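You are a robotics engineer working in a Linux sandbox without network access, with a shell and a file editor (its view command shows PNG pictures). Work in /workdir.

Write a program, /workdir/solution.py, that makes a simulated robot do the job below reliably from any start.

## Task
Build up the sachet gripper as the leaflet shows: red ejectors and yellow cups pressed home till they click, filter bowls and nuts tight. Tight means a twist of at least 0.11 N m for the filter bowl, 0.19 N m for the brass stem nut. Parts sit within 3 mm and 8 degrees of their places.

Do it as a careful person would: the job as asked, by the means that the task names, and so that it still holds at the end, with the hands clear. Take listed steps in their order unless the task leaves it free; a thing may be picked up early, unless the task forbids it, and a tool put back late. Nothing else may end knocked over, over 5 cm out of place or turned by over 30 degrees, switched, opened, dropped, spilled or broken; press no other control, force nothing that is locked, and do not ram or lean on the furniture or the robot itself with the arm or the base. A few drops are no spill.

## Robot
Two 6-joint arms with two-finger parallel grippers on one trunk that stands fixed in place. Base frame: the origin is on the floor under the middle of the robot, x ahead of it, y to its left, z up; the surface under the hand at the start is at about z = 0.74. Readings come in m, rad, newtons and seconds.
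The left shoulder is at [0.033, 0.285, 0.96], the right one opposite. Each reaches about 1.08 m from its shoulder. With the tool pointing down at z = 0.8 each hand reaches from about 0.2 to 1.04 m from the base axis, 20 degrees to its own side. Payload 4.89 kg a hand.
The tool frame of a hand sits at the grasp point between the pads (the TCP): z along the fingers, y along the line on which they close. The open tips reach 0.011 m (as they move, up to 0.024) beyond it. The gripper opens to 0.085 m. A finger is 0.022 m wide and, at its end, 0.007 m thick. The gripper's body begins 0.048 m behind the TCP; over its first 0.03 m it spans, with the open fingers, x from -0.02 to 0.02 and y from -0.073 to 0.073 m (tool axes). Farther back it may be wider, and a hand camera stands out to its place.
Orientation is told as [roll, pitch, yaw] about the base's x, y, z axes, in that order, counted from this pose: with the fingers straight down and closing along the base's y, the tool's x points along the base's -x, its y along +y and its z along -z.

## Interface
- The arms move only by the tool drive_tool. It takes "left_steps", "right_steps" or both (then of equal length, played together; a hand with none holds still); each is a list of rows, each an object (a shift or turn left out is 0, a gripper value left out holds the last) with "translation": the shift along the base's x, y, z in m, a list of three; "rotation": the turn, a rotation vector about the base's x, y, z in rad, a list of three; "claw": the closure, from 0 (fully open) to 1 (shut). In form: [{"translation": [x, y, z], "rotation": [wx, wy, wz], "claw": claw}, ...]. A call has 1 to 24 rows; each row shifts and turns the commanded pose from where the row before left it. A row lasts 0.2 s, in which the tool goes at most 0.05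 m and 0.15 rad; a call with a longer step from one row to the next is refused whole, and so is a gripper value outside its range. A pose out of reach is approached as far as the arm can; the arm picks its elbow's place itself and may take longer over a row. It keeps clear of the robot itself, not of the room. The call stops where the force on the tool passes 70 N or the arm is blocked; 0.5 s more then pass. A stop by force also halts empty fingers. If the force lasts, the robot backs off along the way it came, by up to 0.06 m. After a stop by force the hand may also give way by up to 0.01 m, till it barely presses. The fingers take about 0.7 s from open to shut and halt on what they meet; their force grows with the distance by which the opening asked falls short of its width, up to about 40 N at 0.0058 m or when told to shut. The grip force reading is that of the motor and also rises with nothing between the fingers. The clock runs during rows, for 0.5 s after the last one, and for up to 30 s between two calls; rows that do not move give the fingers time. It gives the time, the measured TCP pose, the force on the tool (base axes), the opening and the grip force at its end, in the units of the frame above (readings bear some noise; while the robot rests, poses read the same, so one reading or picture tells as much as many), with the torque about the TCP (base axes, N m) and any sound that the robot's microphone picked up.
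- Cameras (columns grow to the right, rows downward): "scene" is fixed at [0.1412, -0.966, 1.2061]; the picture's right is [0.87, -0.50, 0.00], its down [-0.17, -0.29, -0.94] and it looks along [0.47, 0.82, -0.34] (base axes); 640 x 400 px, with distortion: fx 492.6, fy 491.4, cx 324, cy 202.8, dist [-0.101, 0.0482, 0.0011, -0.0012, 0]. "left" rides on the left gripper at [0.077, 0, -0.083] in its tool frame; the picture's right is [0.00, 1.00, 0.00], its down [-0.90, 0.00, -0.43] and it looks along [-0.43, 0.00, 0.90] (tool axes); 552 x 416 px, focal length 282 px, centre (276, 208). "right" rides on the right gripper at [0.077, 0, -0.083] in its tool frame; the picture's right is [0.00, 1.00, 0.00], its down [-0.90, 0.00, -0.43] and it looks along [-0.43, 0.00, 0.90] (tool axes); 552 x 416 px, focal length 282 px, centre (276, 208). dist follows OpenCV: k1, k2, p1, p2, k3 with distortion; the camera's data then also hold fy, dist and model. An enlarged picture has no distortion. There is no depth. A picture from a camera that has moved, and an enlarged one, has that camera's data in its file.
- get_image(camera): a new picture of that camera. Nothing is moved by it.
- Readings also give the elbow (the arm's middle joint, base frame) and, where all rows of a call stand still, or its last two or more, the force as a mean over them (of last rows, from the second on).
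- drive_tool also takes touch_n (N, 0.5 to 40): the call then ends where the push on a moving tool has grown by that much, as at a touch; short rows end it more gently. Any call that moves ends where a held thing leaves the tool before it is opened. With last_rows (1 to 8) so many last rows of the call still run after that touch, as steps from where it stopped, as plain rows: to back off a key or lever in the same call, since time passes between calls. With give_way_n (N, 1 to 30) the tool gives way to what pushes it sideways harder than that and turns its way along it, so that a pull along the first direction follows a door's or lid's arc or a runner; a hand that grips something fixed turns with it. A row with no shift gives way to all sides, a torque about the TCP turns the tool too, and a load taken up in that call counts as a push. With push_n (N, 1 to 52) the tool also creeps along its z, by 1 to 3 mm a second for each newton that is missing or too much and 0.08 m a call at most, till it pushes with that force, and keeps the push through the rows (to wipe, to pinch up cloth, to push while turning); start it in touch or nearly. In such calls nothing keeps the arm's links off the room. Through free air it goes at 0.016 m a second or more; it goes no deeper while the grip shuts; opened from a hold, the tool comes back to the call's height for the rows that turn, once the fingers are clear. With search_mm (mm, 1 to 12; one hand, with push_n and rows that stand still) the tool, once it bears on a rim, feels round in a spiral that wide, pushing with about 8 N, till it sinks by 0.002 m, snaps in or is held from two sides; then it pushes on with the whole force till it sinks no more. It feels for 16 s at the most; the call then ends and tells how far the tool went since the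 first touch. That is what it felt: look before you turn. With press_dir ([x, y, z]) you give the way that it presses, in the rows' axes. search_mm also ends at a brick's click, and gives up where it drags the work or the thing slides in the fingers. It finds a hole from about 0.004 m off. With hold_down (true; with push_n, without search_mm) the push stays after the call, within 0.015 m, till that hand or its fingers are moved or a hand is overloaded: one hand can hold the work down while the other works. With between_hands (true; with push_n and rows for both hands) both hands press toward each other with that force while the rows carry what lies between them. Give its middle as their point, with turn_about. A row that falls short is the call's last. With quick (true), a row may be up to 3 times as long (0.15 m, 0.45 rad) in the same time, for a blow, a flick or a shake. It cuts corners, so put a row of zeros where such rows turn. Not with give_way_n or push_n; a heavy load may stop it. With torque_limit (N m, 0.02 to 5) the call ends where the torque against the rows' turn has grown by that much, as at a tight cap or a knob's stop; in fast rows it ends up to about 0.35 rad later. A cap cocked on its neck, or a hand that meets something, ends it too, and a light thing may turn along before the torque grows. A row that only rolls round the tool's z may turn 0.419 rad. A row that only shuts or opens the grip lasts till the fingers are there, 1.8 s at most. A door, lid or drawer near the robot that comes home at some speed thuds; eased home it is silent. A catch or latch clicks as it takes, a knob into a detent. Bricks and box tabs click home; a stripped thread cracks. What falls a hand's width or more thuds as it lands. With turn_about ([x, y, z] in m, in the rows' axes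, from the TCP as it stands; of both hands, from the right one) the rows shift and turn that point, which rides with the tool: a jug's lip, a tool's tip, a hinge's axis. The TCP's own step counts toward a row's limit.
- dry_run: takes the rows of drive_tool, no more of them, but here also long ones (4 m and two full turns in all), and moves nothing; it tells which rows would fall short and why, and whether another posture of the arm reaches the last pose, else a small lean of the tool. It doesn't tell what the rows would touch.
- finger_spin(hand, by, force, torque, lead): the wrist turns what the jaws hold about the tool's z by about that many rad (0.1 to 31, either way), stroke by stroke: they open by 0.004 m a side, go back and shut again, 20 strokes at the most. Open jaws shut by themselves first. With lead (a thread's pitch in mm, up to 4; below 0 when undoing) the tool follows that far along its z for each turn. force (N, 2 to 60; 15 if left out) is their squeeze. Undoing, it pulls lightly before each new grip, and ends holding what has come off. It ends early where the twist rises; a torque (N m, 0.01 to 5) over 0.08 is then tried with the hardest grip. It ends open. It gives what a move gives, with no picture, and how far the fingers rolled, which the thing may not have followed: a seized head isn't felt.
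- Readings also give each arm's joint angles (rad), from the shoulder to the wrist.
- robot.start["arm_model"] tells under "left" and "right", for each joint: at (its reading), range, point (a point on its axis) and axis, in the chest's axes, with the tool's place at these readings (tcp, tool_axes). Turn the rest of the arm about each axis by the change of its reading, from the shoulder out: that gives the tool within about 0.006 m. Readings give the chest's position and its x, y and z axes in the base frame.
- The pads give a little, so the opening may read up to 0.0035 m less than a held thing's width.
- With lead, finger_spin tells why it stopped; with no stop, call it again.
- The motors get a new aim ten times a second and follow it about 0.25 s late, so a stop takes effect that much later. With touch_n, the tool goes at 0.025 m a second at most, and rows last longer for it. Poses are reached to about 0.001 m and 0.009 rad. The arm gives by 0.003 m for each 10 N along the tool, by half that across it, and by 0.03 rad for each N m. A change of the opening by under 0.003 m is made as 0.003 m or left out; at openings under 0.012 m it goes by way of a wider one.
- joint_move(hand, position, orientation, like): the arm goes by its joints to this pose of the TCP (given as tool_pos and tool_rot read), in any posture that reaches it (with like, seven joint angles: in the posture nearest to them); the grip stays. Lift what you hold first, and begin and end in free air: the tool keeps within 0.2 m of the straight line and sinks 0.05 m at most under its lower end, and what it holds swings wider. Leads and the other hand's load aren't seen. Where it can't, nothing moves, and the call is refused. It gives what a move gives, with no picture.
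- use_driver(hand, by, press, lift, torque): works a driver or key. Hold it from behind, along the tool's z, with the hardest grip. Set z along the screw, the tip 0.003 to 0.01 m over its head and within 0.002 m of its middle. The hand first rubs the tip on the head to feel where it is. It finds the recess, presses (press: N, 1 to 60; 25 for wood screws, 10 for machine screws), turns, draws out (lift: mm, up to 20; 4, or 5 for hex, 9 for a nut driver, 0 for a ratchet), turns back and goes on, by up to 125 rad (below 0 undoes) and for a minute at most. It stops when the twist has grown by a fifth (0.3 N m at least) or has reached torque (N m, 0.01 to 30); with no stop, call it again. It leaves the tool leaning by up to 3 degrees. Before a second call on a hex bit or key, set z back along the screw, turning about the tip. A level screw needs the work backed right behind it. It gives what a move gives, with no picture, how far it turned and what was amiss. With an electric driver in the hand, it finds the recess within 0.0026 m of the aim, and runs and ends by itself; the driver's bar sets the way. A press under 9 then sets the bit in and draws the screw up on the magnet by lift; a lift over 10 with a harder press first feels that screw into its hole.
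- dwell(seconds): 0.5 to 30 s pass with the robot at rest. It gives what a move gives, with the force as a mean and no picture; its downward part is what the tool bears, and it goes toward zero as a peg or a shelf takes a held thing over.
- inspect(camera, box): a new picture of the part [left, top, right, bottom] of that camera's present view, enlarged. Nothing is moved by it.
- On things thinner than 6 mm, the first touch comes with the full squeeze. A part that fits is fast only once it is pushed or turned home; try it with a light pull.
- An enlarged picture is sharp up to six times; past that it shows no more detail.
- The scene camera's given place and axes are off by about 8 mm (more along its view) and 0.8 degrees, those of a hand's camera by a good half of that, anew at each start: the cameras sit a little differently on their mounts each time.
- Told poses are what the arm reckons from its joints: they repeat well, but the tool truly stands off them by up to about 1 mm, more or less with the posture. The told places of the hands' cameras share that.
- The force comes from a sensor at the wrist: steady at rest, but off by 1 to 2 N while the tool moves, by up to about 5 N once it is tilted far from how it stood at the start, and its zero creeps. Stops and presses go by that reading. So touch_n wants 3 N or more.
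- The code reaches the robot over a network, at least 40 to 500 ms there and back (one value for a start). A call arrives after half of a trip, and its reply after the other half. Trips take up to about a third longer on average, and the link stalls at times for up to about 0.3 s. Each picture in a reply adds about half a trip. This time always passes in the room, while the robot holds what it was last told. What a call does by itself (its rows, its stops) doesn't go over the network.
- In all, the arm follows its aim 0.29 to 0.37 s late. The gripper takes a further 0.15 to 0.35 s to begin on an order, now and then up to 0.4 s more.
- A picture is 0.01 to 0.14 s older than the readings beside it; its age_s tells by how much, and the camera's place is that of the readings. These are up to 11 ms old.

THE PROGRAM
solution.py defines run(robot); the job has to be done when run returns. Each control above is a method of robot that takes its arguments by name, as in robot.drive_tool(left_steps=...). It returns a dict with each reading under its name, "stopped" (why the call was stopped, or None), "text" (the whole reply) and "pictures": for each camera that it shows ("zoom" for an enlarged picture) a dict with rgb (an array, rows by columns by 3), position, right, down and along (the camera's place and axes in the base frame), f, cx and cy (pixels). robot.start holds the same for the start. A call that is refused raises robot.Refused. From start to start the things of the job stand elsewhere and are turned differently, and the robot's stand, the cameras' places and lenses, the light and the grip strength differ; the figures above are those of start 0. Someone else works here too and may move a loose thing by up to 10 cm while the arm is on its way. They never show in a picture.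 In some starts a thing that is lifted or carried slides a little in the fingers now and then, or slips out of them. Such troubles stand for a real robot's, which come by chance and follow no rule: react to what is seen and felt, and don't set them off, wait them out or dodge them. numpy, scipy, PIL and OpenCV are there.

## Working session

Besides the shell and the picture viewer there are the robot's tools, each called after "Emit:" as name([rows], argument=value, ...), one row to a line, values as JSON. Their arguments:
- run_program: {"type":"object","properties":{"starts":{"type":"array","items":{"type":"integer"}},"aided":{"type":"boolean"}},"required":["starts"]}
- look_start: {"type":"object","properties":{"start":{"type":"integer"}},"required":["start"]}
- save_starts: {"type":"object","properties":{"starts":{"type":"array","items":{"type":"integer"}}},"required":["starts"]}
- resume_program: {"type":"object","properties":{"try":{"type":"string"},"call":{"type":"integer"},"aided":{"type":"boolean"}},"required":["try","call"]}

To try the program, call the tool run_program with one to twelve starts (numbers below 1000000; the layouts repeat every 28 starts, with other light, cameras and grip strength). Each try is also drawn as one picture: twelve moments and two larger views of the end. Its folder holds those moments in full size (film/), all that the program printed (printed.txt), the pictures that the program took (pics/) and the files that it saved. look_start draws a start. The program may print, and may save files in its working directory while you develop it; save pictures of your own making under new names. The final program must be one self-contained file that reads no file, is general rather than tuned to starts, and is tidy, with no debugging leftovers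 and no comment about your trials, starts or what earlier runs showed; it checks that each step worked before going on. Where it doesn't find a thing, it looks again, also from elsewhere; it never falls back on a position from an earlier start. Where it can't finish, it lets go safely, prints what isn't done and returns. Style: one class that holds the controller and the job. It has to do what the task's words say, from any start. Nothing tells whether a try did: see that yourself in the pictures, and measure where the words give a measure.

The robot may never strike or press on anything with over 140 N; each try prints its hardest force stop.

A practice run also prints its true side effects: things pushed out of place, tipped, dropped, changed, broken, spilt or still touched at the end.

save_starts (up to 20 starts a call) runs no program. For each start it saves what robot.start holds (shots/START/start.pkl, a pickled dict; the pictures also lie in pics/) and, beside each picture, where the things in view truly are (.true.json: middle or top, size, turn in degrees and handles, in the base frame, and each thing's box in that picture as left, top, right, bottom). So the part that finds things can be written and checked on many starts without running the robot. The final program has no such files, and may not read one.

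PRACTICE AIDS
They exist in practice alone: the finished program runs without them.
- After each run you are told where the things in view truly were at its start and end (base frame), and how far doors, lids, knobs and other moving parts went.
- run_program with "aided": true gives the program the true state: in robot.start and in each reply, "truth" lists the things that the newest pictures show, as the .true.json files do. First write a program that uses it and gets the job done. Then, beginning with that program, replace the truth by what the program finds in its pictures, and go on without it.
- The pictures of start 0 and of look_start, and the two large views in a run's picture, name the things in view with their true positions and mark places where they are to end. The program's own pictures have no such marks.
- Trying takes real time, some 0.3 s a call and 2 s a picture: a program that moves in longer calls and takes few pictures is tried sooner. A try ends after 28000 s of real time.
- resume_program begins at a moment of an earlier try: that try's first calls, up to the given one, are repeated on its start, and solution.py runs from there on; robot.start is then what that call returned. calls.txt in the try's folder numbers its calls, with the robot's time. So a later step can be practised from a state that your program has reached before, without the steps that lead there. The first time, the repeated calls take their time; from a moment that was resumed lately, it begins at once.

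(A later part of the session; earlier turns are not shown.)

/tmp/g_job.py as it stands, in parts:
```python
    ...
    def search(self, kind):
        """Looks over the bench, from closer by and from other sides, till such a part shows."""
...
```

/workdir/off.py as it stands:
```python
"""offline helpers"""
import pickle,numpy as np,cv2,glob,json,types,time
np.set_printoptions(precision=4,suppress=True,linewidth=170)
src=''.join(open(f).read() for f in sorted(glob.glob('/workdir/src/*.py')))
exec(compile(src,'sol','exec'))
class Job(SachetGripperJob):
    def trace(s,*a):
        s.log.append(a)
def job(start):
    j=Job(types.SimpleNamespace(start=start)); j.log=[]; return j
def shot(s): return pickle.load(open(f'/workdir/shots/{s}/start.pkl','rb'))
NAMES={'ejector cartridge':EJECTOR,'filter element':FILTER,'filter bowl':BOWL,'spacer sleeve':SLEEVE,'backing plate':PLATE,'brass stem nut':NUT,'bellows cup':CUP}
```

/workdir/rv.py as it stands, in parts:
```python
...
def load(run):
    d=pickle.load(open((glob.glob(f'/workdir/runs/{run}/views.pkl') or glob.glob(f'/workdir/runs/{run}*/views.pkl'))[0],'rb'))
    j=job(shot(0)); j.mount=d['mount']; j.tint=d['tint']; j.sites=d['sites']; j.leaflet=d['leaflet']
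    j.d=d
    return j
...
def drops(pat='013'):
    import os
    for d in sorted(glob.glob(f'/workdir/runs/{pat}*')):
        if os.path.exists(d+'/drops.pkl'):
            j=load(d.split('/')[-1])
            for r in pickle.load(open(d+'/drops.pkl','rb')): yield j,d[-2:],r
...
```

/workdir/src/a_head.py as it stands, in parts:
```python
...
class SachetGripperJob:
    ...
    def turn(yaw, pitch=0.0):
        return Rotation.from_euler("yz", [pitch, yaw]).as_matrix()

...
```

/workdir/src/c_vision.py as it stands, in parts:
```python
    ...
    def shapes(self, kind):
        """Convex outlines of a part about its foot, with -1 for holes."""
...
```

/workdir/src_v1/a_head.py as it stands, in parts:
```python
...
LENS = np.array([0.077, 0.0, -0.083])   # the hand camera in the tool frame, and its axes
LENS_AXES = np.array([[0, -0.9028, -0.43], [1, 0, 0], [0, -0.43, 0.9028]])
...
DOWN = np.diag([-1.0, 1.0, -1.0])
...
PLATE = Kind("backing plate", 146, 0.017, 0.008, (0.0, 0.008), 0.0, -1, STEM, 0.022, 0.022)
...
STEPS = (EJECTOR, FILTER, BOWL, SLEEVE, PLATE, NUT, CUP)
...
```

```bash
cd /workdir; cat src_v1/f_plan.py src_v1/g_job.py
```

```text
    # ------------------------------------------------------------ room to grasp

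    @staticmethod
    def shell(solid):
        """Points all over the sides of an upright convex solid."""
        hull = cv2.convexHull(solid[:, :2].astype(np.float32))[:, 0].astype(float)
        hull = np.vstack([hull, hull[:1]])
        run = np.r_[0, np.cumsum(np.linalg.norm(np.diff(hull, axis=0), axis=1))]
        along = np.arange(0, run[-1], 0.003)
        rim = np.c_[np.interp(along, run, hull[:, 0]), np.interp(along, run, hull[:, 1])]
        levels = np.arange(solid[:, 2].max(), solid[:, 2].min() - 0.001, -0.011)
        return np.vstack([np.c_[rim, np.full(len(rim), level)] for level in levels])

    def body(self, kind, foot, axes):
        solid = (self.slab(PLATE_HALF, kind.radius, 0, kind.height) if kind is PLATE
                 else self.cylinder(kind.radius, 0, kind.height))
        return solid @ axes.T + foot

    def obstacles(self, hand, skip=None):
        solids = self.fitted(hand) + [self.body(part.kind, part.foot, part.axes)
                                      for part in self.loose if part is not skip]
        leaning = [np.c_[self.leaflet + [0.3 * rise, 0], np.full(len(self.leaflet), BENCH + rise)]
                   for rise in np.arange(0, 0.22, 0.01)]
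        low = self.clutter
        if skip is not None:    # shadows and bores are dark too, and the plate has its rests
            local = np.abs((low - skip.foot[:2]) @ skip.axes[:2, :2])
            low = low[(local[:, 1] > skip.kind.radius + 0.012 * (skip.kind is PLATE) + 0.004)
                      | (local[:, 0] > (PLATE_HALF if skip.kind is PLATE else skip.kind.radius))]
        return np.vstack([self.shell(solid) for solid in solids] + leaning
                         + [np.c_[low, np.full(len(low), BENCH + 0.014)]])

    def clearance(self, points, tips, axes, gap):
        """The least distance from the points to the hand, as it comes in along its own z."""
        half = gap / 2
        boxes = np.array([  # x from, x to, y to either side, from this far behind the tips on
            (-0.011, 0.011, half + 0.009, 0.0), (-0.011, 0.011, half + 0.016, 0.015),
            (-0.014, 0.014, half + 0.033, 0.034), (-0.02, 0.02, half + 0.02, 0.038),
            (-0.02, 0.02, 0.073, 0.06), (-0.039, 0.039, 0.045, 0.09), (0.04, 0.105, 0.02, 0.087)])
        x, y, z = ((points - tips) @ axes).T[:, :, None]
        out = np.stack([np.maximum(boxes[:, 0] - x, x - boxes[:, 1]), np.abs(y) - boxes[:, 2],
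                        boxes[:, 3] + z])
        apart = np.where((out > 0).any(0), np.linalg.norm(np.maximum(out, 0), axis=0), out.max(0))
        return apart.min(initial=1.0)

    def wound(self, hand, point, pitch, yaw):
        """That yaw as the wrist takes it at the point; None beyond the wrist's range."""
        middle = self.heading(hand, point, pitch, yaw)
        roll = self.wrap(yaw - middle)
        return middle + roll if abs(roll) < WRIST - 0.6 * abs(pitch) ** 2 else None

    def plan_grasp(self, hand, part):
        """The roomiest way for that hand to take a part; the tool leans only where it must."""
        kind = part.kind
        points = self.obstacles(hand, part)
        points = points[np.linalg.norm(points[:, :2] - part.foot[:2], axis=1) < 0.19]
        if kind is PLATE:
            ways = [(part.place[2] + flip, 0.0, shift) for flip in (0, np.pi)
                    for shift in (0, 0.02, -0.02, 0.035, -0.035)]
        else:
            ways = [(yaw, pitch, 0.0) for pitch in (0.0, -0.2, 0.2, -0.4, 0.4)
                    for yaw in np.arange(36) * np.pi / 18]
        best = None
        for yaw, pitch, shift in ways:
            handicap = (3 + 2 * abs(pitch)) * (pitch != 0) + 30 * abs(shift)
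            if best is not None and handicap > best.cost:
                continue
            axes = self.turn(yaw, pitch) @ DOWN
            depth = (kind.height - kind.grip) / 2
            tips = part.foot + (kind.grip + depth) * UP + depth * axes[:, 2] + shift * part.axes[:, 0]
            tips[2] = max(tips[2], BENCH + 0.003 + 0.011 * abs(np.sin(pitch)))
            tcp = tips - TIP * axes[:, 2]
            start = tcp + axes[:, 2] * (CLEAR - tips[2]) / axes[2, 2]
            yaw = self.wound(hand, tcp, pitch, yaw)
            if yaw is None or not all(self.reaches(hand, p, pitch, yaw) for p in (tcp, start)):
                continue
            sight = part.foot + 0.04 * self.turn(yaw) @ [-1, 0, 0]
            handicap += 0.15 * abs(yaw - self.yaw(hand)) + 1.5 * (
                kind is not PLATE and self.block_distance(hand, sight) < 0.012)
            for play in (0.018, 0.009):
                gap = 2 * kind.radius + play
                room = self.clearance(points, tips, axes, gap)
                cost = (handicap + 0.7 * (play < 0.01) + 150 * max(0.012 - room, 0)
                        + 1500 * max(0.004 - room, 0))
                if best is None or cost < best.cost:
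                    best = SimpleNamespace(cost=cost, room=room, yaw=yaw, pitch=pitch, gap=gap,
                                           along=axes[:, 2], offset=tcp - part.foot, start=start)
        return best

    def plan_release(self, hand, foot, yaws):
        """The yaw, of those given, at which the hand has room to let its load go at foot."""
        load, best = self.load, (np.inf, None)
        points = self.obstacles(hand)
        apart = np.linalg.norm(points[:, :2] - foot[:2], axis=1)
        points = points[(apart < 0.19) & (apart > load.kind.radius + 0.002)]
        for yaw in yaws:
            axes = self.turn(yaw, load.pitch) @ DOWN
            tcp = foot - axes @ load.foot
            yaw = self.wound(hand, tcp, load.pitch, yaw)
            if yaw is not None and all(self.reaches(hand, tcp + rise * UP, load.pitch, yaw)
                                       for rise in (0, CLEAR - foot[2])):
                room = self.clearance(points, tcp + TIP * axes[:, 2], axes,
                                      2 * load.kind.radius + 0.01)
                best = min(best, (0.15 * abs(yaw - self.yaw(hand)) + 1500 * max(0.004 - room, 0)
                                  + 150 * max(0.012 - room, 0), yaw))
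        return best

    def serves(self, hand, kind, point):
        return self.reaches(hand, np.r_[point[:2], CLEAR + kind.grip + TIP])

    def choose(self, kind, stations):
        """The next part, hand and station, such that the rest go as directly as they can."""
        parts = sorted((part for part in self.loose if part.kind is kind),
                       key=lambda part: -part.sure)[:len(stations)]
        grasps = {(number, hand): self.plan_grasp(hand, part)
                  for number, part in enumerate(parts) for hand in SIDE}

        def way(number, index):
            return min((grasp.cost + 0.5 * (hand != self.active) + np.linalg.norm(
                parts[number].foot - self.station(hand, kind, index))
                + 4 * (not grasp.pitch and not self.serves(hand, kind, self.station(hand, kind, index))),
                number, hand, index) if grasp else (1e3, number, hand, index)
                for (key, hand), grasp in grasps.items() if key == number)

        plan = min(([way(*pair) for pair in enumerate(order)]
                    for order in permutations(stations, len(parts))),
                   key=lambda ways: sum(entry[0] for entry in ways))
        _, number, hand, index = min(plan)
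        return parts[number], hand, index

    def free_spots(self, hand, kind, index):
        """Empty places on the bench from which some hand can take a part to that station."""
        takers = [other for other in SIDE
                  if self.serves(other, kind, self.station(other, kind, index))]
        points = self.obstacles(hand)[:, :2]
        spots = []
        for x in np.arange(-0.24, 0.17, 0.02):
            for y in np.arange(-0.36, 0.3, 0.02):
                spot = self.on_block(self.site(hand), [x, y, BENCH - DECK])
                if self.block_distance(hand, spot) > 0.05 and any(
                        np.allclose(self.within_reach(other, spot), spot) for other in takers):
                    room = np.linalg.norm(points - spot[:2], axis=1).min()
                    spots.append((np.linalg.norm(spot - self.tcp(hand))
                                  + 15 * max(0.07 - room, 0), spot))
        return [spot for _, spot in sorted(spots, key=lambda entry: entry[0])]

    # ------------------------------------------------------- taking and carrying

    def carried(self):
        """Foot and axes of the load in the base frame."""
        axes = self.axes(self.load.hand)
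        return self.tcp(self.load.hand) + axes @ self.load.foot, axes @ self.load.axes

    def holds(self, hand, kind):
        return abs(self.gap(hand) - 2 * kind.radius) < 0.003

    def look_at(self, hand, part, span=0.004):
        """Measures a part again in a close picture; True if it is there as expected."""
        kind = part.kind
        view = self.close_up(hand, self.body(kind, part.foot, part.axes))
        seen = self.measure(view, kind, part.place, span=span)
        self.trace("look", view, seen, seen.foot - part.foot)
        if seen.quality < 0.5 or seen.cover < 0.3 or np.linalg.norm(seen.foot - part.foot) > 0.005:
            return False
        vars(part).update(vars(seen))
        return True

    def way_out(self, hand, part):
        """The shift that brings a part out from under the block's edge."""
        rim = self.shell(self.body(part.kind, part.foot, part.axes))
        others = [self.shell(self.body(other.kind, other.foot, other.axes))[:, :2]
                  for other in self.loose if other is not part]
        others = KDTree(np.vstack(others + [np.zeros((1, 2))]))
        for length in np.arange(0, 0.08, 0.005):
            shifts = [length * self.turn(angle)[:, 0] for angle in np.arange(16) * np.pi / 8]
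            rooms = [min(self.block_distance(hand, rim + shift).min(),
                         others.query((rim + shift)[:, :2])[0].min() + 0.002 + 0.01 * (length == 0))
                     for shift in shifts]
            if max(rooms) > 0.005:
                return shifts[np.argmax(rooms)]
        return np.zeros(3)

    def pick(self, hand, part):
        """Looks at the part from above, takes it and lifts it clear; False if that failed."""
        kind = part.kind
        grasp = self.plan_grasp(hand, part)
        if grasp is None:
            self.forget(part)
            return False
        over = self.within_reach(hand, np.r_[part.foot[:2], HOVER + 0.01])
        self.travel(hand, over, grasp.yaw, gap=OPEN)
        part.worth = 0.0
        self.note(self.photograph(hand))
        if part.worth == 0 or not any(other is part for other in self.loose):
            self.forget(part)
            return False
        grasp = self.plan_grasp(hand, part)
        self.trace("grasp", hand, part, grasp)
        if grasp is None:
            return False
        if grasp.pitch or abs(grasp.yaw - self.yaw(hand)) > 0.1 \
                or np.linalg.norm((grasp.start - self.tcp(hand))[:2]) > 0.004:
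            self.travel(hand, grasp.start, grasp.yaw, grasp.pitch, grasp.gap)
        back = -grasp.along * (kind.height - kind.grip + 0.012)
        self.move(hand, part.foot + grasp.offset + back, yaw=grasp.yaw, gap=grasp.gap)
        if self.look_at(hand, part):
            yaw = grasp.yaw + (self.wrap(part.place[2] - grasp.yaw, np.pi) if kind is PLATE else 0)
            aim = part.foot + grasp.offset
            if not self.move(hand, aim, yaw=yaw, step=0.01, touch_n=6).stopped:
                self.drive(hand, [self.claw(0)])
                if self.holds(hand, kind):
                    return self.lift(hand, part, grasp)
                self.drive(hand, [self.claw(grasp.gap)])
        self.move(hand, grasp.start)
        return False

    def lift(self, hand, part, grasp):
        kind, axes = part.kind, self.axes(hand)
        foot = axes.T @ (part.foot - self.tcp(hand)) * [1, 0, 1]
        self.load = SimpleNamespace(hand=hand, kind=kind, pitch=grasp.pitch, foot=foot,
                                    axes=axes.T @ part.axes, source=part.foot, first=None)
        self.load.first = self.in_hand()
        self.forget(part)
        shift = np.zeros(3) if grasp.pitch else self.way_out(hand, part)
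        at = self.tcp(hand)
        if shift.any():
            self.move(hand, at + 0.004 * UP, at + 0.004 * UP + shift, step=0.01)
        self.move(hand, at + shift + grasp.along * (CLEAR - part.foot[2]) / grasp.along[2],
                  step=0.03)
        return True

    def in_hand(self):
        """How the load sits between the fingers: shift along x and z, and lean."""
        load = self.load
        view = self.close_up(load.hand, self.body(load.kind, *self.carried()))

        def pose(p):
            lean = self.turn(0, p[2])
            middle = load.foot + load.axes[:, 2] * load.kind.height / 2
            foot = middle + lean @ (load.foot - middle) + [p[0], p[3], p[1]]
            return view.tcp + view.axes @ foot, view.axes @ lean @ load.axes

        sit, quality = self.fit(view, self.score(view, load.kind), self.shapes(load.kind), pose,
                                np.zeros(4), np.array([0.003, 0.003, 0.1, 0.002]))
        self.trace("in hand", view, load, sit, quality)
        return sit, quality

    def let_go(self):
        hand, kind = self.load.hand, self.load.kind
        self.load = None
        self.drive(hand, [self.claw(2 * kind.radius + 0.01)])

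    def withdraw(self, hand):
        along = self.axes(hand)[:, 2] if self.pitch[hand] else -UP
        rise = max(HOVER - self.tcp(hand)[2], 0)
        self.move(hand, self.tcp(hand) + along * rise / along[2])

    def bring(self, foot, yaw=None, **options):
        """Moves the load's foot to that place."""
        load = self.load
        yaw = self.yaw(load.hand) if yaw is None else yaw
        point = foot - self.turn(yaw, load.pitch) @ DOWN @ load.foot
        return self.move(load.hand, point, yaw=yaw, pitch=load.pitch, **options)

    def carry(self, place, yaw):
        load = self.load
        point = np.r_[place[:2], CLEAR] - self.turn(yaw, load.pitch) @ DOWN @ load.foot
        return self.travel(load.hand, point, yaw, load.pitch)

    def set_down(self, index):
        """Stands the load on a free spot of the bench, to be taken afresh."""
        hand, kind = self.load.hand, self.load.kind
        for spot in self.free_spots(hand, kind, index)[:60]:
            cost, yaw = self.plan_release(hand, spot, np.arange(24) * np.pi / 12)
            if cost < 1.5:
                break
        else:
            raise self.GiveUp("no free place on the bench")
        self.carry(spot, yaw)
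        self.bring(spot + 0.012 * UP, yaw, step=0.03)
        self.bring(spot - 0.004 * UP, yaw, step=0.003, touch_n=3.5)
        foot = np.r_[self.carried()[0][:2], BENCH]
        self.let_go()
        self.withdraw(hand)
        self.loose.append(SimpleNamespace(kind=kind, place=foot[:2], foot=foot, axes=np.eye(3),
                                          sure=1.0, worth=0.0))

    # ------------------------------------------------------------------ fitting

    def height(self):
        """The load's foot above the deck."""
        return self.carried()[0][2] - DECK

    def press(self, force, rows, **options):
        return self.drive(self.load.hand, [{}] * rows, push_n=force, **options)

    def enter(self, place, yaw):
        """Lowers the load into or onto its counterpart, feeling for the way where it bears."""
        kind = self.load.kind
        above = np.r_[place[:2], DECK + kind.entry + 0.005]
        self.bring(above, yaw, step=0.03)
        if np.linalg.norm(self.carried()[0][:2] - place[:2]) > 0.0005:
            self.bring(above, yaw)
        for attempt in range(3):
            aim = np.r_[self.carried()[0][:2] if attempt else place[:2], DECK + kind.rest - 0.004]
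            self.bring(aim, yaw, step=0.005, touch_n=4)
            if kind.rest > kind.seat and not kind.lead:
                self.press(12, 6)
            self.trace("enter", kind.name, round(self.height() - kind.rest, 4))
            if self.height() < kind.rest + (0.002 if kind.seat == kind.rest or kind.lead else -0.001):
                return True
            if attempt < 2:
                self.press(9, 3, search_mm=3 + 2 * attempt)
        return False

    def snap_home(self):
        kind = self.load.kind
        for force in (27, 32, 38):
            if "snap" in self.press(force, 8).text:
                self.trace("snap", round(self.height() - kind.seat, 4))
                return True
        return False

    def screw_home(self, place):
        """Runs the load down its thread in long strokes, then tightens it slowly."""
        hand, kind = self.load.hand, self.load.kind
        width, grip = 2 * kind.radius, self.tcp(hand)[2] - self.carried()[0][2]
        free_run = (kind.rest - kind.seat) / kind.lead * 2 * np.pi
        top = self.heading(hand, place) + WRIST

        def regrip(yaw, turned, squeeze):
            self.roll(hand, yaw - self.yaw(hand), 0.41, [self.claw(width + 0.008)])
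            level = DECK + max(kind.rest - kind.lead * turned / (2 * np.pi), kind.seat) + grip
            shift = np.r_[place[:2], level] - self.tcp(hand)
            level_out = Rotation.from_matrix(self.turn(yaw) @ DOWN @ self.axes(hand).T).as_rotvec()
            self.drive(hand, [{"translation": shift.tolist(), "rotation": level_out.tolist()},
                              self.claw(squeeze)])

        turned, seated = 0.0, False
        while not seated and turned < free_run + 4 * np.pi:
            regrip(top, turned + WRIST * (turned > 0), width - 0.0035)
            pushing = {"push_n": 4} if turned == 0 else {}
            seated = self.roll(hand, -2 * WRIST, 0.41, torque_limit=0.08, **pushing).stopped
            turned += top - self.yaw(hand)
            self.trace("stroke", round(turned, 2), round(free_run, 2))
        if not seated:
            return False
        regrip(min(self.yaw(hand) + 1.5, top), np.inf, 0)
        return bool(self.roll(hand, -1.4, 0.06, torque_limit=kind.torque).stopped)

    def is_fitted(self, hand, kind, index):
        foot = self.station(hand, kind, index)
        guess = np.r_[foot[:2], self.site(hand)[2] + np.pi / 2] if kind is PLATE else foot[:2]
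        view = self.close_up(hand, self.body(kind, *self.standing(foot[2])(guess)))
        seen = self.measure(view, kind, guess, foot[2], self.fingers(view))
        self.trace("fitted", view, seen, seen.foot - foot)
        return True

    def fit_part(self, index):
        """Takes the load to its station and makes it fast there."""
        hand, kind = self.load.hand, self.load.kind
        place = self.station(hand, kind, index)
        yaws = np.arange(24) * np.pi / 12
        if kind is PLATE:
            askew = self.wrap(np.arctan2(*self.carried()[1][1::-1, 0]) - self.yaw(hand), np.pi)
            yaws = self.site(hand)[2] + np.array([0.5, -0.5]) * np.pi - 0 * askew
        yaw = self.plan_release(hand, place, yaws)[1]
        if self.load.pitch or yaw is None:
            self.set_down(index)
            return
        self.carry(place, yaw)
        if not self.holds(hand, kind):
            raise self.GiveUp("lost it")
        self.in_hand()
        if not self.enter(place, yaw):
            raise self.GiveUp("did not enter")
        if kind.lead:
            fast = self.screw_home(place)
        else:
            fast = kind.rest == kind.seat or self.snap_home()
        self.let_go()
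        self.withdraw(hand)
        if not fast:
            raise self.GiveUp("not fast")
        if self.is_fitted(hand, kind, index):
            self.done.append((kind, index))

    def search(self, kind):
        """Looks over the bench, from closer by and from other sides, till such a part shows."""
        site = self.site("right")
        for yaw, height in ((0.0, 1.02), (1.57, 0.98), (-1.57, 0.98)):
            for x, y in ((0.1, 0), (0.1, 0.25), (-0.18, 0.25), (-0.18, 0), (-0.18, -0.3), (0.1, -0.3)):
                point = np.r_[site[:2] + [x, y], height]
                hand = "left" if point[1] > 0.03 else "right"
                self.travel(hand, self.within_reach(hand, point), yaw, gap=OPEN)
                self.note(self.photograph(hand))
                if any(part.kind is kind for part in self.loose):
                    return
        raise self.GiveUp(f"no {kind.name} was found")

    def missing(self, kind):
        return [index for index in ((0,) if kind is PLATE else (-1, 0, 1))
                if (kind, index) not in self.done]

    def run(self):
        try:
            self.survey()
            for kind in STEPS:
                for _ in range(16):
                    if not self.missing(kind):
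                        break
                    if not any(part.kind is kind for part in self.loose):
                        self.search(kind)
                    part, hand, index = self.choose(kind, self.missing(kind))
                    if self.pick(hand, part):
                        self.fit_part(index)
                if self.missing(kind):
                    raise self.GiveUp(f"too many failed tries with a {kind.name}")
            self.park(self.active)
        except self.GiveUp as reason:
            print("Stopped:", reason)


def run(robot):
    SachetGripperJob(robot).run()
```

View /workdir/start0/pics/000_scene.png

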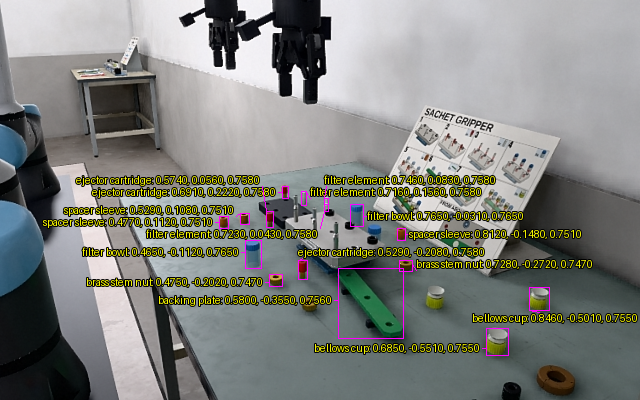

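```bash
cd /workdir; ls runs | head -80; cat slides.py; grep -h -B1 -A2 -i "left the\|slip\|thud" runs/01[012]*/log.txt | cut -c1-330 | head -40
```

```text
002_start1
003_start0
004_start0
005_start0
006_start0
007_start0
009_start0
010_start0
011_start1
011_start11
011_start13
011_start5
012_start28
012_start29
012_start30
012_start31
012_start32
012_start34
012_start35
012_start36
012_start37
012_start38
012_start40
012_start41
013_start56
013_start57
013_start58
013_start59
013_start60
013_start62
013_start63
013_start65
import re,sys,glob,numpy as np
np.set_printoptions(precision=1,suppress=True,linewidth=200)
for d in sorted(glob.glob(f'runs/{sys.argv[1]}*')):
    print(d); last=None; 
    for l in open(d+'/log.txt'):
        m=re.match(r'\[(\d+) .*?\] in hand (v\d+) \{kind=(.*?) pitch=(\S+) .*\} \[(.*)\] (\S+)',l)
        if '] grasp' in l: last=None
        if m:
            v=np.array(m[5].split(),float)*[1e3,1e3,57.3,1e3]
            if last is None: last=(v,m[2],float(m[6]))
            else: cur=f"{m[1]} {m[3][:10]:10s} {last[1]} {m[2]} first {last[0]} q={last[2]:.2f} diff {v-last[0]} q={float(m[6]):.2f}"; dd=v-last[0]; shown=False
        m=re.match(r'\[(\d+) .*?\] enter .* (\S+)$',l)
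        if m and not shown:
            shown=True
            if float(m[2])>0.001 or abs(dd[0])>1.5 or abs(dd[1])>2.5 or abs(dd[2])>5: print('  ',cur,'enter',m[2])
[309 484s]   . l n=5  p=[0.6681, 0.1908, 0.9144] r=[0.005, -0.002, -1.397] F=[0.8, -0.2, -0.9] Mz=-0.01 g=0.0191/30.9 
[310 486s]   . l n=5  p=[0.5393, 0.08, 0.9151] r=[0.003, 0.0, -0.963] F=[0.4, -0.5, 0.5] Mz=0.0 g=0.0/23.5 heard: thud; stopped in row 4 (left hand): the held thing left the tool; the commanded pose is now the measured one
[311 488s]   . l n=2  p=[0.4863, 0.0347, 0.9147] r=[0.003, 0.0, -0.786] F=[0.9, 0.5, -0.4] Mz=0.0 g=0.0/23.4 
[311 489s] real 620
--
[88 116s] in hand v28 {kind=ejector pitch=0.0 foot=[0.0002 0.     0.0449]} [-0.0017  0.0013 -0.0829  0.0003] 0.9143
[89 116s]   . l n=5  p=[0.6645, -0.0989, 0.9279] r=[0.004, -0.004, 0.004] F=[0.1, -0.2, -0.8] Mz=-0.01 g=0.0/33.2 stopped in row 5 (left hand): the held thing left the tool; the commanded pose is now the measured one
[90 118s]   . l n=3  p=[0.5272, -0.1354, 0.9296] r=[-0.002, -0.002, 0.0] F=[0.2, 0.0, 0.0] Mz=0.01 g=0.0/32.6 
[91 120s]   . l n=1  p=[0.5277, -0.1359, 0.9453] r=[-0.002, 0.002, 0.002] F=[-0.1, 0.0, 0.1] Mz=-0.02 g=0.0/33.3 
--
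[66 82s] in hand v23 {kind=ejector pitch=0.0 foot=[ 0.0005 -0.      0.0445]} [-0.0004 -0.0007 -0.1555 -0.    ] 0.9265
[67 82s]   . l n=5  p=[0.381, 0.2024, 0.9297] r=[0.002, 0.002, -0.346] F=[0.6, -0.1, -0.3] Mz=0.0 g=0.0/30.1 heard: thud; stopped in row 5 (left hand): the held thing left the tool; the commanded pose is now the measured one
[68 84s]   . l n=8  p=[0.628, -0.0515, 0.9292] r=[0.005, 0.002, -0.263] F=[0.5, -0.3, 0.1] Mz=0.01 g=0.0/30.0 
[69 87s]   . l n=1  p=[0.628, -0.0514, 0.9456] r=[-0.003, -0.005, -0.263] F=[0.0, -0.1, 0.0] Mz=0.01 g=0.0/29.4 
--
[107 134s]   . l n=5  p=[0.7064, -0.1146, 0.9301] r=[0.0, 0.004, 0.0] F=[0.8, 0.3, -0.9] Mz=-0.01 g=0.016/33.7 
[108 136s]   . l n=4  p=[0.5276, -0.1499, 0.9299] r=[0.0, 0.002, 0.0] F=[0.6, 0.0, -0.2] Mz=0.0 g=0.0/26.3 stopped in row 4 (left hand): the held thing left the tool; the commanded pose is now the measured one
[109 137s]   . l n=1  p=[0.5277, -0.1497, 0.9452] r=[0.0, 0.004, 0.0] F=[0.3, 0.0, -0.7] Mz=-0.01 g=0.0/26.8 
[110 138s]   . l n=5  p=[0.7062, -0.1145, 1.03] r=[0.004, -0.005, 0.0] F=[0.4, -0.5, -0.3] Mz=0.01 g=0.0853/0.1 
--
[451 884s]   . r n=5  p=[0.436, -0.2662, 0.9121] r=[-0.004, 0.0, 0.178] F=[-0.9, 0.4, -1.4] Mz=-0.01 g=0.0285/30.2 
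[452 887s]   . r n=3  p=[0.5358, -0.1643, 0.9132] r=[0.003, 0.002, 0.26] F=[-0.5, 0.2, -0.8] Mz=0.01 g=0.0/25.2 heard: thud; stopped in row 3 (right hand): the held thing left the tool; the commanded pose is now the measured one
[453 888s]   . r n=1  p=[0.5357, -0.1647, 0.9451] r=[0.005, 0.002, 0.26] F=[-0.1, 0.3, -0.5] Mz=0.0 g=0.0/25.1 
[454 889s]   . r n=4  p=[0.4363, -0.2655, 1.0299] r=[0.002, -0.006, 0.262] F=[-1.0, 0.0, -0.9] Mz=0.0 g=0.0848/0.1 
```

```bash
cd /workdir; cat x_drop.py; cat t16.py; cat x_stat.py | head -50; cat truth.py
```

```text
NM={'ejector cartridge':EJECTOR,'filter element':FILTER,'filter bowl':BOWL,'spacer sleeve':SLEEVE,'backing plate':PLATE,'brass stem nut':NUT,'bellows cup':CUP}
def things(r):
    t=r.get('truth') or []
    if isinstance(t,dict): t=t.get('things',t)
    return [x for x in t if x['name'] in NM]
def TEST(j):
    j.survey(); j.clutter=j.clutter[:0]
    rng=np.random.default_rng(int(abs(j.robot.start['left_tool_pos'][0])*1e6))
    raw=j.robot.r; rec=[]
    for kind in (EJECTOR,FILTER,BOWL,SLEEVE,NUT,CUP,PLATE):
        r=raw.get_image(camera='scene'); before=things(r)
        ps=[p for p in j.loose if p.kind is kind and any(NM[t['name']] is kind and np.linalg.norm(p.foot[:2]-t['centre'][:2])<0.008 for t in before)]
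        if not ps: continue
        part=ps[rng.integers(len(ps))]; hand='left' if part.foot[1]>-0.05 else 'right'
        if not j.pick(hand,part): continue
        a=j.tcp(hand); b=j.station(hand,kind,0 if kind is PLATE else rng.integers(-1,2)); b[2]=a[2]
        n=int(np.ceil(np.linalg.norm(b-a)/0.048)); rows=[{'translation':((b-a)/n).tolist()} for _ in range(n)]+[{} for _ in range(5)]
        k=int(rng.integers(0,n+1)) if rng.random()<0.6 else max(n-int(rng.integers(2,5)),0)
        rows[k]=dict(rows[k],**j.claw(2*kind.radius+0.012))
        j.drive(hand,rows); j.load=None; raw.dwell(seconds=2)
        first=len(j.saved); seen=[]
        for p in (a,b):
            j.travel(hand,j.within_reach(hand,np.r_[p[:2],1.0]),gap=OPEN)
            r=raw.get_image(camera=hand); j.view(hand,r['pictures'][hand]); seen+=things(r)
        seen+=things(raw.get_image(camera='scene'))
        new=[t for t in seen if NM[t['name']] is kind and not any(NM[o['name']] is kind and np.linalg.norm(np.array(o['centre'])-t['centre'])<0.001 for o in before)
             and not any(p.kind is kind and np.linalg.norm(p.foot[:2]-t['centre'][:2])<0.006 for p in j.loose)]
        j.say(f"DROP {kind.name} from {a[:2]} to {b[:2]} row {k}/{n} -> {[np.round(t['centre'],4) for t in new[:1]]}")
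        if not new or new[0]['centre'][2]<0.7: continue
        c=np.array(new[0]['centre']); over=j.within_reach(hand,np.r_[c[:2],HOVER+0.02])
        for roll in (-2.0,0.0,2.0):
            j.travel(hand,over,j.heading(hand,over)+roll,gap=OPEN)
            j.close_up(hand,j.cylinder(0.13 if kind is PLATE else 0.05,-0.02,0.04)+c)
        rec.append(dict(kind=STEPS.index(kind),first=first,truth=new[0],hand=hand,all=seen,loose=[(STEPS.index(p.kind),p.foot,p.axes) for p in j.loose]))
    pickle.dump(rec,open('drops.pkl','wb'))
from rv import *
import sys
from multiprocessing import Pool
S=list(drops(sys.argv[1] if len(sys.argv)>1 else '013'))
def one(n):
    j,s,r=S[n]; kind=STEPS[r['kind']]; t=r['truth']; c=np.array(t['centre'])
    views=[getview(j,r['first']+k) for k in (2,3,4)]
    j.loose=[j.thing(STEPS[k],f,a) for k,f,a in r['loose']]
    rng=np.random.default_rng(n); g=j.thing(kind,c+rng.normal(0,0.012,3)-UP*kind.height/2,doubt=True)
    t0=time.time(); res=j.locate(views,g); foot,axes=res or (c,np.eye(3)); q=np.round(j.log[-1][2:],2); j.bare[:]=True; j.dbg='REJECTED' if res is None else ''
    for k in (0,1):
        v=getview(j,r['first']+k); st=j.strays(v,kind); j.dbg+=' | '+' '.join(f'{np.linalg.norm((j.middle(x)-c)[:2])*1e3:.0f}({x.sure:.2f})' for x in st[:6])
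    p=j.thing(kind,foot,axes)
    tilt=np.degrees(np.arccos(np.clip(axes[2,2],-1,1))); 
    ims=[crop(j,v,c,0.13 if kind is PLATE else 0.036,140,draw(j,v,[j.prism(*l[1:],kind.length)@axes.T+foot for l in kind.layers])) for v in views]
    cv2.putText(ims[0],str(n),(2,14),0,0.5,(255,255,0))
    return f"{n:2d} {kind.name[-7:]:8s} err {((j.middle(p)-c)*1e3).round(1)} tilt {tilt:.0f}/{t['tilt']} q {q} {time.time()-t0:.1f}s {j.dbg}",ims,r['kind']
with Pool(2) as P: R=P.map(one,range(len(S)))
R.sort(key=lambda r:r[2])
for l,_,_ in R: print(l)
tiles([i for _,ims,_ in R for i in ims],12)
def TEST(j):
    j.run()
    if len(j.done) < 19 and j.load is not None:
        hand = j.load.hand; a = j.load.source; b = j.tcp(hand)
        for p in (a, (a + b) / 2, b):
            for z in (1.03, 0.93):
                j.travel(hand, j.within_reach(hand, np.r_[p[:2], z]), gap=OPEN); j.photograph(hand)
import json,glob
def truth(s):
    th={}
    for f in glob.glob(f'/workdir/shots/{s%28}/pics/*.true.json'):
        for t in json.load(open(f))['things']: th[(t['name'],tuple(t['centre']))]=t
    return list(th.values())
```

```bash
cd /workdir; cat > t18.py <<'E'
from rv import *
import re,collections
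# in-hand differences in the old runs, as outline shifts; gaps while holding; fitted stats
R=collections.defaultdict(list); G=collections.defaultdict(list); F=collections.defaultdict(list); L=collections.defaultdict(list)
KN={k.name:k for k in STEPS}
for d in sorted(glob.glob('runs/01[012]*')):
    j=load(d.split('/')[-1]); last=None; kind=None
    for l in open(d+'/log.txt'):
        if '] grasp' in l: last=None
        m=re.match(r'\[(\d+) .*?\] in hand v(\d+) \{kind=(.*?) pitch=(\S+) foot=\[(.*?)\]\} \[(.*)\] (\S+)',l)
        if m:
            kind=KN[m[3]]; sit=np.array(m[6].split(),float); foot=np.array(m[5].split(),float); q=float(m[7])
            if last is None: last=(sit,q)
            elif float(m[4])==0:
                ax=DOWN if kind is not PLATE else DOWN
                def pts(p):
                    mid=foot+ax[:,2]*kind.height/2; lean=j.turn(0,p[2])
                    P=j.shapes(kind)[0][0]@(lean@ax).T+mid+lean@(foot-mid)+[p[0],p[3],p[1]]
                    c=(P-LENS)@LENS_AXES; return c[:,:2]/c[:,2:]*0.13
                R[kind.name].append((np.linalg.norm(pts(sit)-pts(last[0]),axis=1).max()*1e3,q-last[1],last[1],*((sit-last[0])*[1e3,1e3,57,1e3]),d[-2:],m[2]))
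        m=re.search(r' g=(\S+)/(\S+)',l)
        if m and kind and last is not None and float(m[2])>8 and float(m[1])>0.004: G[kind.name].append(float(m[1])-2*kind.radius)
        m=re.match(r'.*\] (fitted|look) v\d+ \{kind=(.*?) foot.*quality=(\S+) shown=(\S+) cover=(\S+) spill=(\S+)\} \[(.*)\]',l)
        if m: (F if m[1]=='fitted' else L)[m[2]].append([float(m[3]),float(m[5]),np.linalg.norm(np.array(m[7].split(),float))*1e3])
        if m and m[1]=='fitted': last=None
for k,v in R.items():
    a=np.array([x[:7] for x in v]); print(k,len(v),'shift pct',np.percentile(a[:,0],[50,90,100]).round(2),'dq min',a[:,1].min().round(2),'q0 min',a[:,2].min(),'gap',np.round(np.array([min(G[k]),max(G[k])])*1e3,1))
    for x in v:
        if x[0]>0.8 or x[1]<-0.2: print('    ',np.round(x[:7],2),x[7:])
for T in (F,L):
    for k,v in T.items(): v=np.array(v); print(k,len(v),'q min',v[:,0].min(),'cover min',v[:,1].min(),'shift max',v[:,2].max().round(2))
E
python3 t18.py; grep -m3 "fitted v" runs/012_start28/log.txt; python3 - <<'E'
from rv import *
for j,s,r in drops(): print(STEPS[r['kind']].name[:9], np.round(r['truth']['centre'],3), r['truth']['tilt'], end=' | ')
E
```

```text
ejector 45 shift pct [0.31 1.51 4.03] dq min -0.06 q0 min 0.8841 gap [-0.5  0.1]
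     [ 0.88  0.01  0.94  0.   -0.1  -2.54  0.  ] ('t0', '29')
     [ 1.03  0.01  0.91  1.2  -2.1  -3.29  0.1 ] ('t1', '24')
     [ 1.93  0.01  0.97  2.6  -4.6  -6.18  0.2 ] ('t1', '34')
     [ 2.78  0.06  0.91  3.1  -5.2  -8.12  0.2 ] ('13', '24')
     [ 1.19  0.03  0.89  0.4  -1.   -3.9   0.  ] ('28', '29')
     [  4.03   0.08   0.91   4.4   -7.4  -12.1    0.3 ] ('29', '24')
     [ 1.62 -0.06  0.97 -2.2   4.3   5.96 -0.1 ] ('31', '29')
     [ 1.16 -0.01  0.96 -1.7   3.1   4.04  0.  ] ('32', '24')
     [ 1.35  0.    0.91  1.4  -2.4  -4.09  0.  ] ('35', '29')
     [ 2.68  0.06  0.9   3.   -5.4  -8.6   0.  ] ('37', '24')
filter element 42 shift pct [0.68 2.65 3.93] dq min -0.32 q0 min 0.3409 gap [-0.5  0.2]
     [ 2.62  0.12  0.48  2.4  -2.   -4.91  0.  ] ('t0', '49')
     [ 3.93 -0.06  0.75 -8.2  14.1   4.11 -0.7 ] ('t1', '39')
     [ 2.66 -0.32  0.78  5.1  -4.7   3.84 -0.3 ] ('11', '44')
     [ 0.13 -0.22  0.86  0.2  -0.2   0.11 -0.1 ] ('11', '51')
     [ 1.4   0.03  0.44  0.    0.9  -1.81  0.  ] ('13', '42')
     [ 3.28 -0.09  0.54 -1.5   0.4   5.79  0.  ] ('t5', '39')
     [ 0.22 -0.24  0.6  -0.3   0.5  -0.11 -0.1 ] ('t5', '44')
     [ 1.47 -0.14  0.52 -1.9   1.9   2.96  0.  ] ('t5', '49')
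     [ 0.11 -0.22  0.78 -0.3   0.5   0.29 -0.  ] ('28', '39')
     [ 1.68 -0.16  0.51 -1.    0.5   3.06 -0.1 ] ('31', '44')
     [ 0.94 -0.18  0.8  -1.    2.3   0.26  0.1 ] ('31', '49')
     [ 2.92  0.11  0.42  2.1  -1.4  -5.27  0.1 ] ('32', '39')
     [ 1.06  0.06  0.51 -2.5   4.3   1.08  0.  ] ('32', '44')
     [ 3.32  0.09  0.73 -1.8   0.6   5.67  0.  ] ('34', '42')
     [ 0.49 -0.28  0.82  1.   -1.8  -0.52  0.1 ] ('34', '52')
     [ 1.76  0.07  0.62 -3.1   4.5   5.96  0.2 ] ('36', '49')
     [ 2.46 -0.21  0.87  0.7  -2.5   3.21  0.1 ] ('37', '39')
     [ 2.54  0.11  0.59 -1.5   0.7   4.25  0.  ] ('37', '44')
     [ 1.47 -0.15  0.83  1.9  -3.6   1.17  0.1 ] ('37', '49')
     [ 1.2   0.15  0.34 -1.3   2.8  -0.35 -0.1 ] ('38', '44')
     [ 1.16  0.25  0.47 -3.    4.8   0.84 -0.3 ] ('38', '49')
     [ 1.08 -0.15  0.81  2.   -3.6  -0.67  0.1 ] ('40', '39')
     [ 1.29 -0.21  0.79  1.1  -2.5   0.99  0.  ] ('40', '49')
     [ 2.27  0.12  0.36  0.4   0.8  -3.52  0.  ] ('41', '42')
filter bowl 42 shift pct [0.22 0.51 0.86] dq min -0.16 q0 min 0.7024 gap [-0.7 -0.1]
     [ 0.86 -0.01  0.97  1.7  -1.1   2.98  0.  ] ('38', '59')
spacer sleeve 41 shift pct [1.16 5.7  7.64] dq min -0.11 q0 min 0.7237 gap [-1.1  0.1]
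     [ 4.87  0.23  0.75 -0.8  -1.6  10.6   0.1 ] ('t0', '82')
     [ 6.13  0.17  0.77 -1.9  -0.3  14.15  0.  ] ('t1', '69')
     [ 7.64  0.15  0.78 -3.1   0.8  18.05  0.  ] ('11', '71')
     [ 3.86  0.26  0.73  0.7  -3.5   7.74  0.  ] ('13', '72')
     [ 6.04  0.19  0.73 -1.7  -0.9  13.38  0.  ] ('13', '82')
     [ 5.7   0.23  0.74 -3.3   1.5  11.81  0.1 ] ('t5', '69')
     [ 3.06  0.09  0.88  3.5  -4.5  -8.97  0.  ] ('t5', '82')
     [ 2.66  0.06  0.94  2.8  -3.9  -8.62 -0.2 ] ('28', '72')
     [ 1.91  0.01  0.95 -2.8   3.6   5.44  0.1 ] ('28', '77')
     [ 3.74  0.22  0.77  0.9  -4.2   6.28 -0.1 ] ('28', '82')
     [ 0.83  0.04  0.95  1.1  -1.6  -2.75 -0.1 ] ('32', '74')
     [ 2.98  0.08  0.9   3.5  -4.4  -8.38  0.1 ] ('32', '79')
     [ 1.16  0.    0.95  1.3  -1.5  -3.07  0.  ] ('34', '72')
     [ 4.2   0.25  0.74 -0.1  -2.6   8.45  0.  ] ('36', '74')
     [ 1.68  0.08  0.92  1.6  -2.   -4.87  0.  ] ('36', '79')
     [ 3.8   0.23  0.73  0.9  -4.    7.06  0.1 ] ('37', '74')
     [ 1.72 -0.01  0.96 -3.2   4.3   4.98  0.  ] ('38', '69')
     [  5.53  -0.11   0.9    1.5    0.6  -12.67  -0.1 ] ('38', '79')
     [ 2.09 -0.03  0.97 -2.7   3.4   5.98 -0.1 ] ('40', '69')
     [ 1.71 -0.    0.97 -2.5   3.2   4.84 -0.1 ] ('40', '79')
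     [ 6.59  0.21  0.72 -3.1   0.9  14.75 -0.  ] ('41', '72')
     [  3.95   0.09   0.88   3.7   -4.5  -11.49   0.  ] ('41', '82')
backing plate 13 shift pct [3.77 4.44 4.68] dq min -0.25 q0 min 0.5769 gap [-0.2  0.4]
     [ 3.77 -0.11  0.78  0.    1.8   1.46  0.3 ] ('t0', '87')
     [ 1.83 -0.16  0.76 -0.1   1.6  -0.4   0.1 ] ('11', '89')
     [ 4.24 -0.14  0.77  0.    1.5   1.9   0.2 ] ('13', '87')
     [ 4.44 -0.14  0.87  0.    1.3   2.23  0.2 ] ('28', '87')
     [ 4.28 -0.16  0.79 -0.2   1.8   1.91  0.1 ] ('31', '87')
     [ 4.43 -0.12  0.85  0.1   0.4   2.64  0.3 ] ('32', '84')
     [ 1.6  -0.16  0.81  0.4   0.2   0.67  0.2 ] ('34', '90')
     [ 3.65 -0.25  0.89  0.6   1.9   1.2   0.1 ] ('36', '84')
     [ 4.68 -0.08  0.82  0.    0.5   2.8   0.  ] ('37', '84')
     [ 2.    0.06  0.58  0.5   2.3  -0.24 -0.7 ] ('38', '84')
     [ 1.47 -0.03  0.8   0.1   0.9   0.46  0.1 ] ('40', '84')
     [ 3.98 -0.18  0.87  0.    1.8   1.64  0.2 ] ('41', '87')
stem nut 38 shift pct [0.23 0.32 0.56] dq min -0.1 q0 min 0.898 gap [-1.3  0.1]
cup 33 shift pct [1.88 3.44 5.86] dq min -0.31 q0 min 0.4444 gap [-0.5  0.5]
     [ 0.83 -0.14  0.76  0.   -0.2  -2.01  0.1 ] ('t0', '107')
     [ 2.75 -0.22  0.82 -1.4   0.9   4.06  0.2 ] ('t0', '112')
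     [ 2.19 -0.25  0.76  1.   -1.3  -4.42  0.4 ] ('t0', '117')
     [ 2.19  0.01  0.84  0.8  -0.8  -4.17  0.  ] ('11', '109')
     [ 1.35 -0.04  0.92  0.7  -0.9  -2.76  0.  ] ('11', '114')
     [ 2.44  0.09  0.76  0.8  -0.8  -4.73 -0.1 ] ('11', '119')
     [ 3.94  0.22  0.44 -2.2   4.7  -4.35 -0.4 ] ('13', '115')
     [ 3.05 -0.11  0.86  1.3  -1.4  -5.91 -0.1 ] ('t5', '109')
     [ 1.14 -0.18  0.96  0.7  -0.7  -1.94  0.1 ] ('t5', '114')
     [  5.86  -0.12   0.88   3.4   -3.5  -10.59  -0.1 ] ('t5', '119')
     [ 2.06 -0.07  0.87 -1.6   1.7   3.58 -0.1 ] ('28', '107')
     [ 1.15 -0.01  0.82  0.4  -0.3  -2.05  0.  ] ('28', '112')
     [ 2.53 -0.07  0.85 -2.    2.2   4.54  0.1 ] ('28', '117')
     [ 1.22  0.01  0.87  0.4  -0.3  -2.15 -0.1 ] ('31', '107')
     [ 0.92 -0.17  0.92  0.4  -0.5  -1.88 -0.1 ] ('31', '120')
     [ 3.39 -0.11  0.81 -2.1   1.8   5.35  0.2 ] ('34', '110')
     [ 1.88 -0.08  0.78  0.7  -0.6  -3.39  0.  ] ('34', '115')
     [ 4.41 -0.31  0.96 -3.1   2.8   7.1  -0.1 ] ('34', '121')
     [ 1.79  0.03  0.77  0.6  -0.7  -3.65  0.  ] ('36', '107')
     [ 2.67 -0.13  0.74  0.7  -0.5  -4.91  0.1 ] ('36', '112')
     [ 3.45  0.06  0.68  1.   -0.8  -6.47  0.  ] ('36', '117')
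     [ 0.35 -0.23  0.84  0.   -0.1  -0.8   0.1 ] ('38', '104')
     [ 1.94 -0.19  0.93  0.6  -0.5  -3.57  0.  ] ('38', '109')
     [ 2.04  0.11  0.63 -1.5   1.5   3.46  0.1 ] ('41', '110')
     [ 2.01 -0.12  0.69  0.1   0.3  -3.48  0.  ] ('41', '120')
ejector 45 q min 0.9882 cover min 0.8297 shift max 0.8
filter element 42 q min 0.3077 cover min 0.7928 shift max 3.96
filter bowl 42 q min 0.9917 cover min 0.9176 shift max 1.44
spacer sleeve 41 q min 0.8065 cover min 0.7305 shift max 1.26
backing plate 13 q min 0.6878 cover min 0.9136 shift max 0.81
stem nut 38 q min 0.5083 cover min 0.6666 shift max 0.85
cup 33 q min 0.5333 cover min 0.6485 shift max 0.94
ejector 51 q min 1.0 cover min 0.8372 shift max 1.79
filter element 42 q min 0.75 cover min 0.4316 shift max 1.75
filter bowl 44 q min 0.0 cover min 0.0 shift max 1.27
spacer sleeve 47 q min 1.0 cover min 0.8661 shift max 1.7
backing plate 13 q min 0.5575 cover min 0.9405 shift max 1.08
stem nut 57 q min 0.0 cover min 0.0 shift max 1.8
cup 36 q min 0.844 cover min 0.3284 shift max 2.33
[77 120s] fitted v25 {kind=ejector foot=[ 0.6277 -0.2358  0.779 ] quality=1.0 shown=1 cover=0.8613 spill=0.0} [-0.0005 -0.0002  0.    ]
[98 157s] fitted v30 {kind=ejector foot=[ 0.6283 -0.1511  0.779 ] quality=1.0 shown=1 cover=0.8552 spill=0.0} [ 0.0002 -0.0005  0.    ]
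[116 187s] fitted v35 {kind=ejector foot=[ 0.6284 -0.0658  0.779 ] quality=1.0 shown=1 cover=0.8644 spill=0.0} [ 0.0004 -0.0002  0.    ]
ejector [0.571 0.05  0.748] 90 | filter el [0.695 0.018 0.746] 90 | filter bo [ 0.538 -0.094  0.755] 90 | spacer sl [ 0.805 -0.068  0.751] 0 | stem nut [ 0.477 -0.134  0.747] 180 | cup [ 0.597 -0.193  0.81 ] 0 | backing p [ 0.584 -0.164  0.859] 0 | ejector [ 0.588 -0.018  0.751] 102 | filter el [0.57  0.035 0.813] 0 | filter bo [ 0.728 -0.304  0.765] 180 | spacer sl [0.375 0.081 0.75 ] 90 | stem nut [ 0.687 -0.139  0.747] 0 | backing p [ 0.487 -0.226  0.744] 0 | ejector [ 0.523 -0.113  0.748] 90 | filter el [0.727 0.231 0.746] 90 | filter bo [0.613 0.049 0.809] 89 | spacer sl [ 0.561 -0.055  0.751] 0 | stem nut [ 0.644 -0.064  0.802] 0 | cup [ 0.54  -0.08   0.754] 92 | backing p [ 0.614 -0.272  0.756] 14 | ejector [0.353 0.127 0.748] 90 | filter el [0.452 0.152 0.746] 90 | filter bo [ 0.567 -0.091  0.81 ] 90 | stem nut [0.445 0.005 0.747] 0 | cup [0.536 0.084 0.755] 180 | backing p [ 0.37  -0.06   0.744] 0 | ejector [0.685 0.279 0.758] 0 | filter el [ 0.545 -0.037  0.758] 0 | filter bo [ 0.703 -0.286  0.755] 90 | spacer sl [0.577 0.084 0.751] 0 | stem nut [ 0.435 -0.034  0.747] 0 | cup [ 0.487 -0.168  0.754] 90 | backing p [ 0.645 -0.111  0.805] 20 | ejector [ 0.59  -0.286  0.813] 0 | filter el [ 0.589 -0.125  0.801] 90 | spacer sl [ 0.543 -0.18   0.806] 0 | stem nut [ 0.518 -0.302  0.747] 180 | backing p [ 0.448 -0.383  0.751] 176 | ejector [ 0.641 -0.229  0.748] 90 | filter el [ 0.596 -0.192  0.746] 90 | filter bo [0.381 0.139 0.754] 90 | spacer sl [ 0.534 -0.015  0.75 ] 90 | stem nut [ 0.736 -0.364  0.747] 0 | cup [ 0.502 -0.345  0.755] 0 | backing p [ 0.421 -0.28   0.744] 0 | ejector [ 0.609 -0.319  0.803] 90 | filter el [ 0.603 -0.232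  0.801] 90 | filter bo [ 0.699 -0.487  0.754] 90 | spacer sl [ 0.344 -0.3    0.75 ] 90 | stem nut [ 0.501 -0.255  0.747] 0 | cup [ 0.713 -0.342  0.754] 90 | backing p [ 0.557 -0.448  0.744] 0 | 
```

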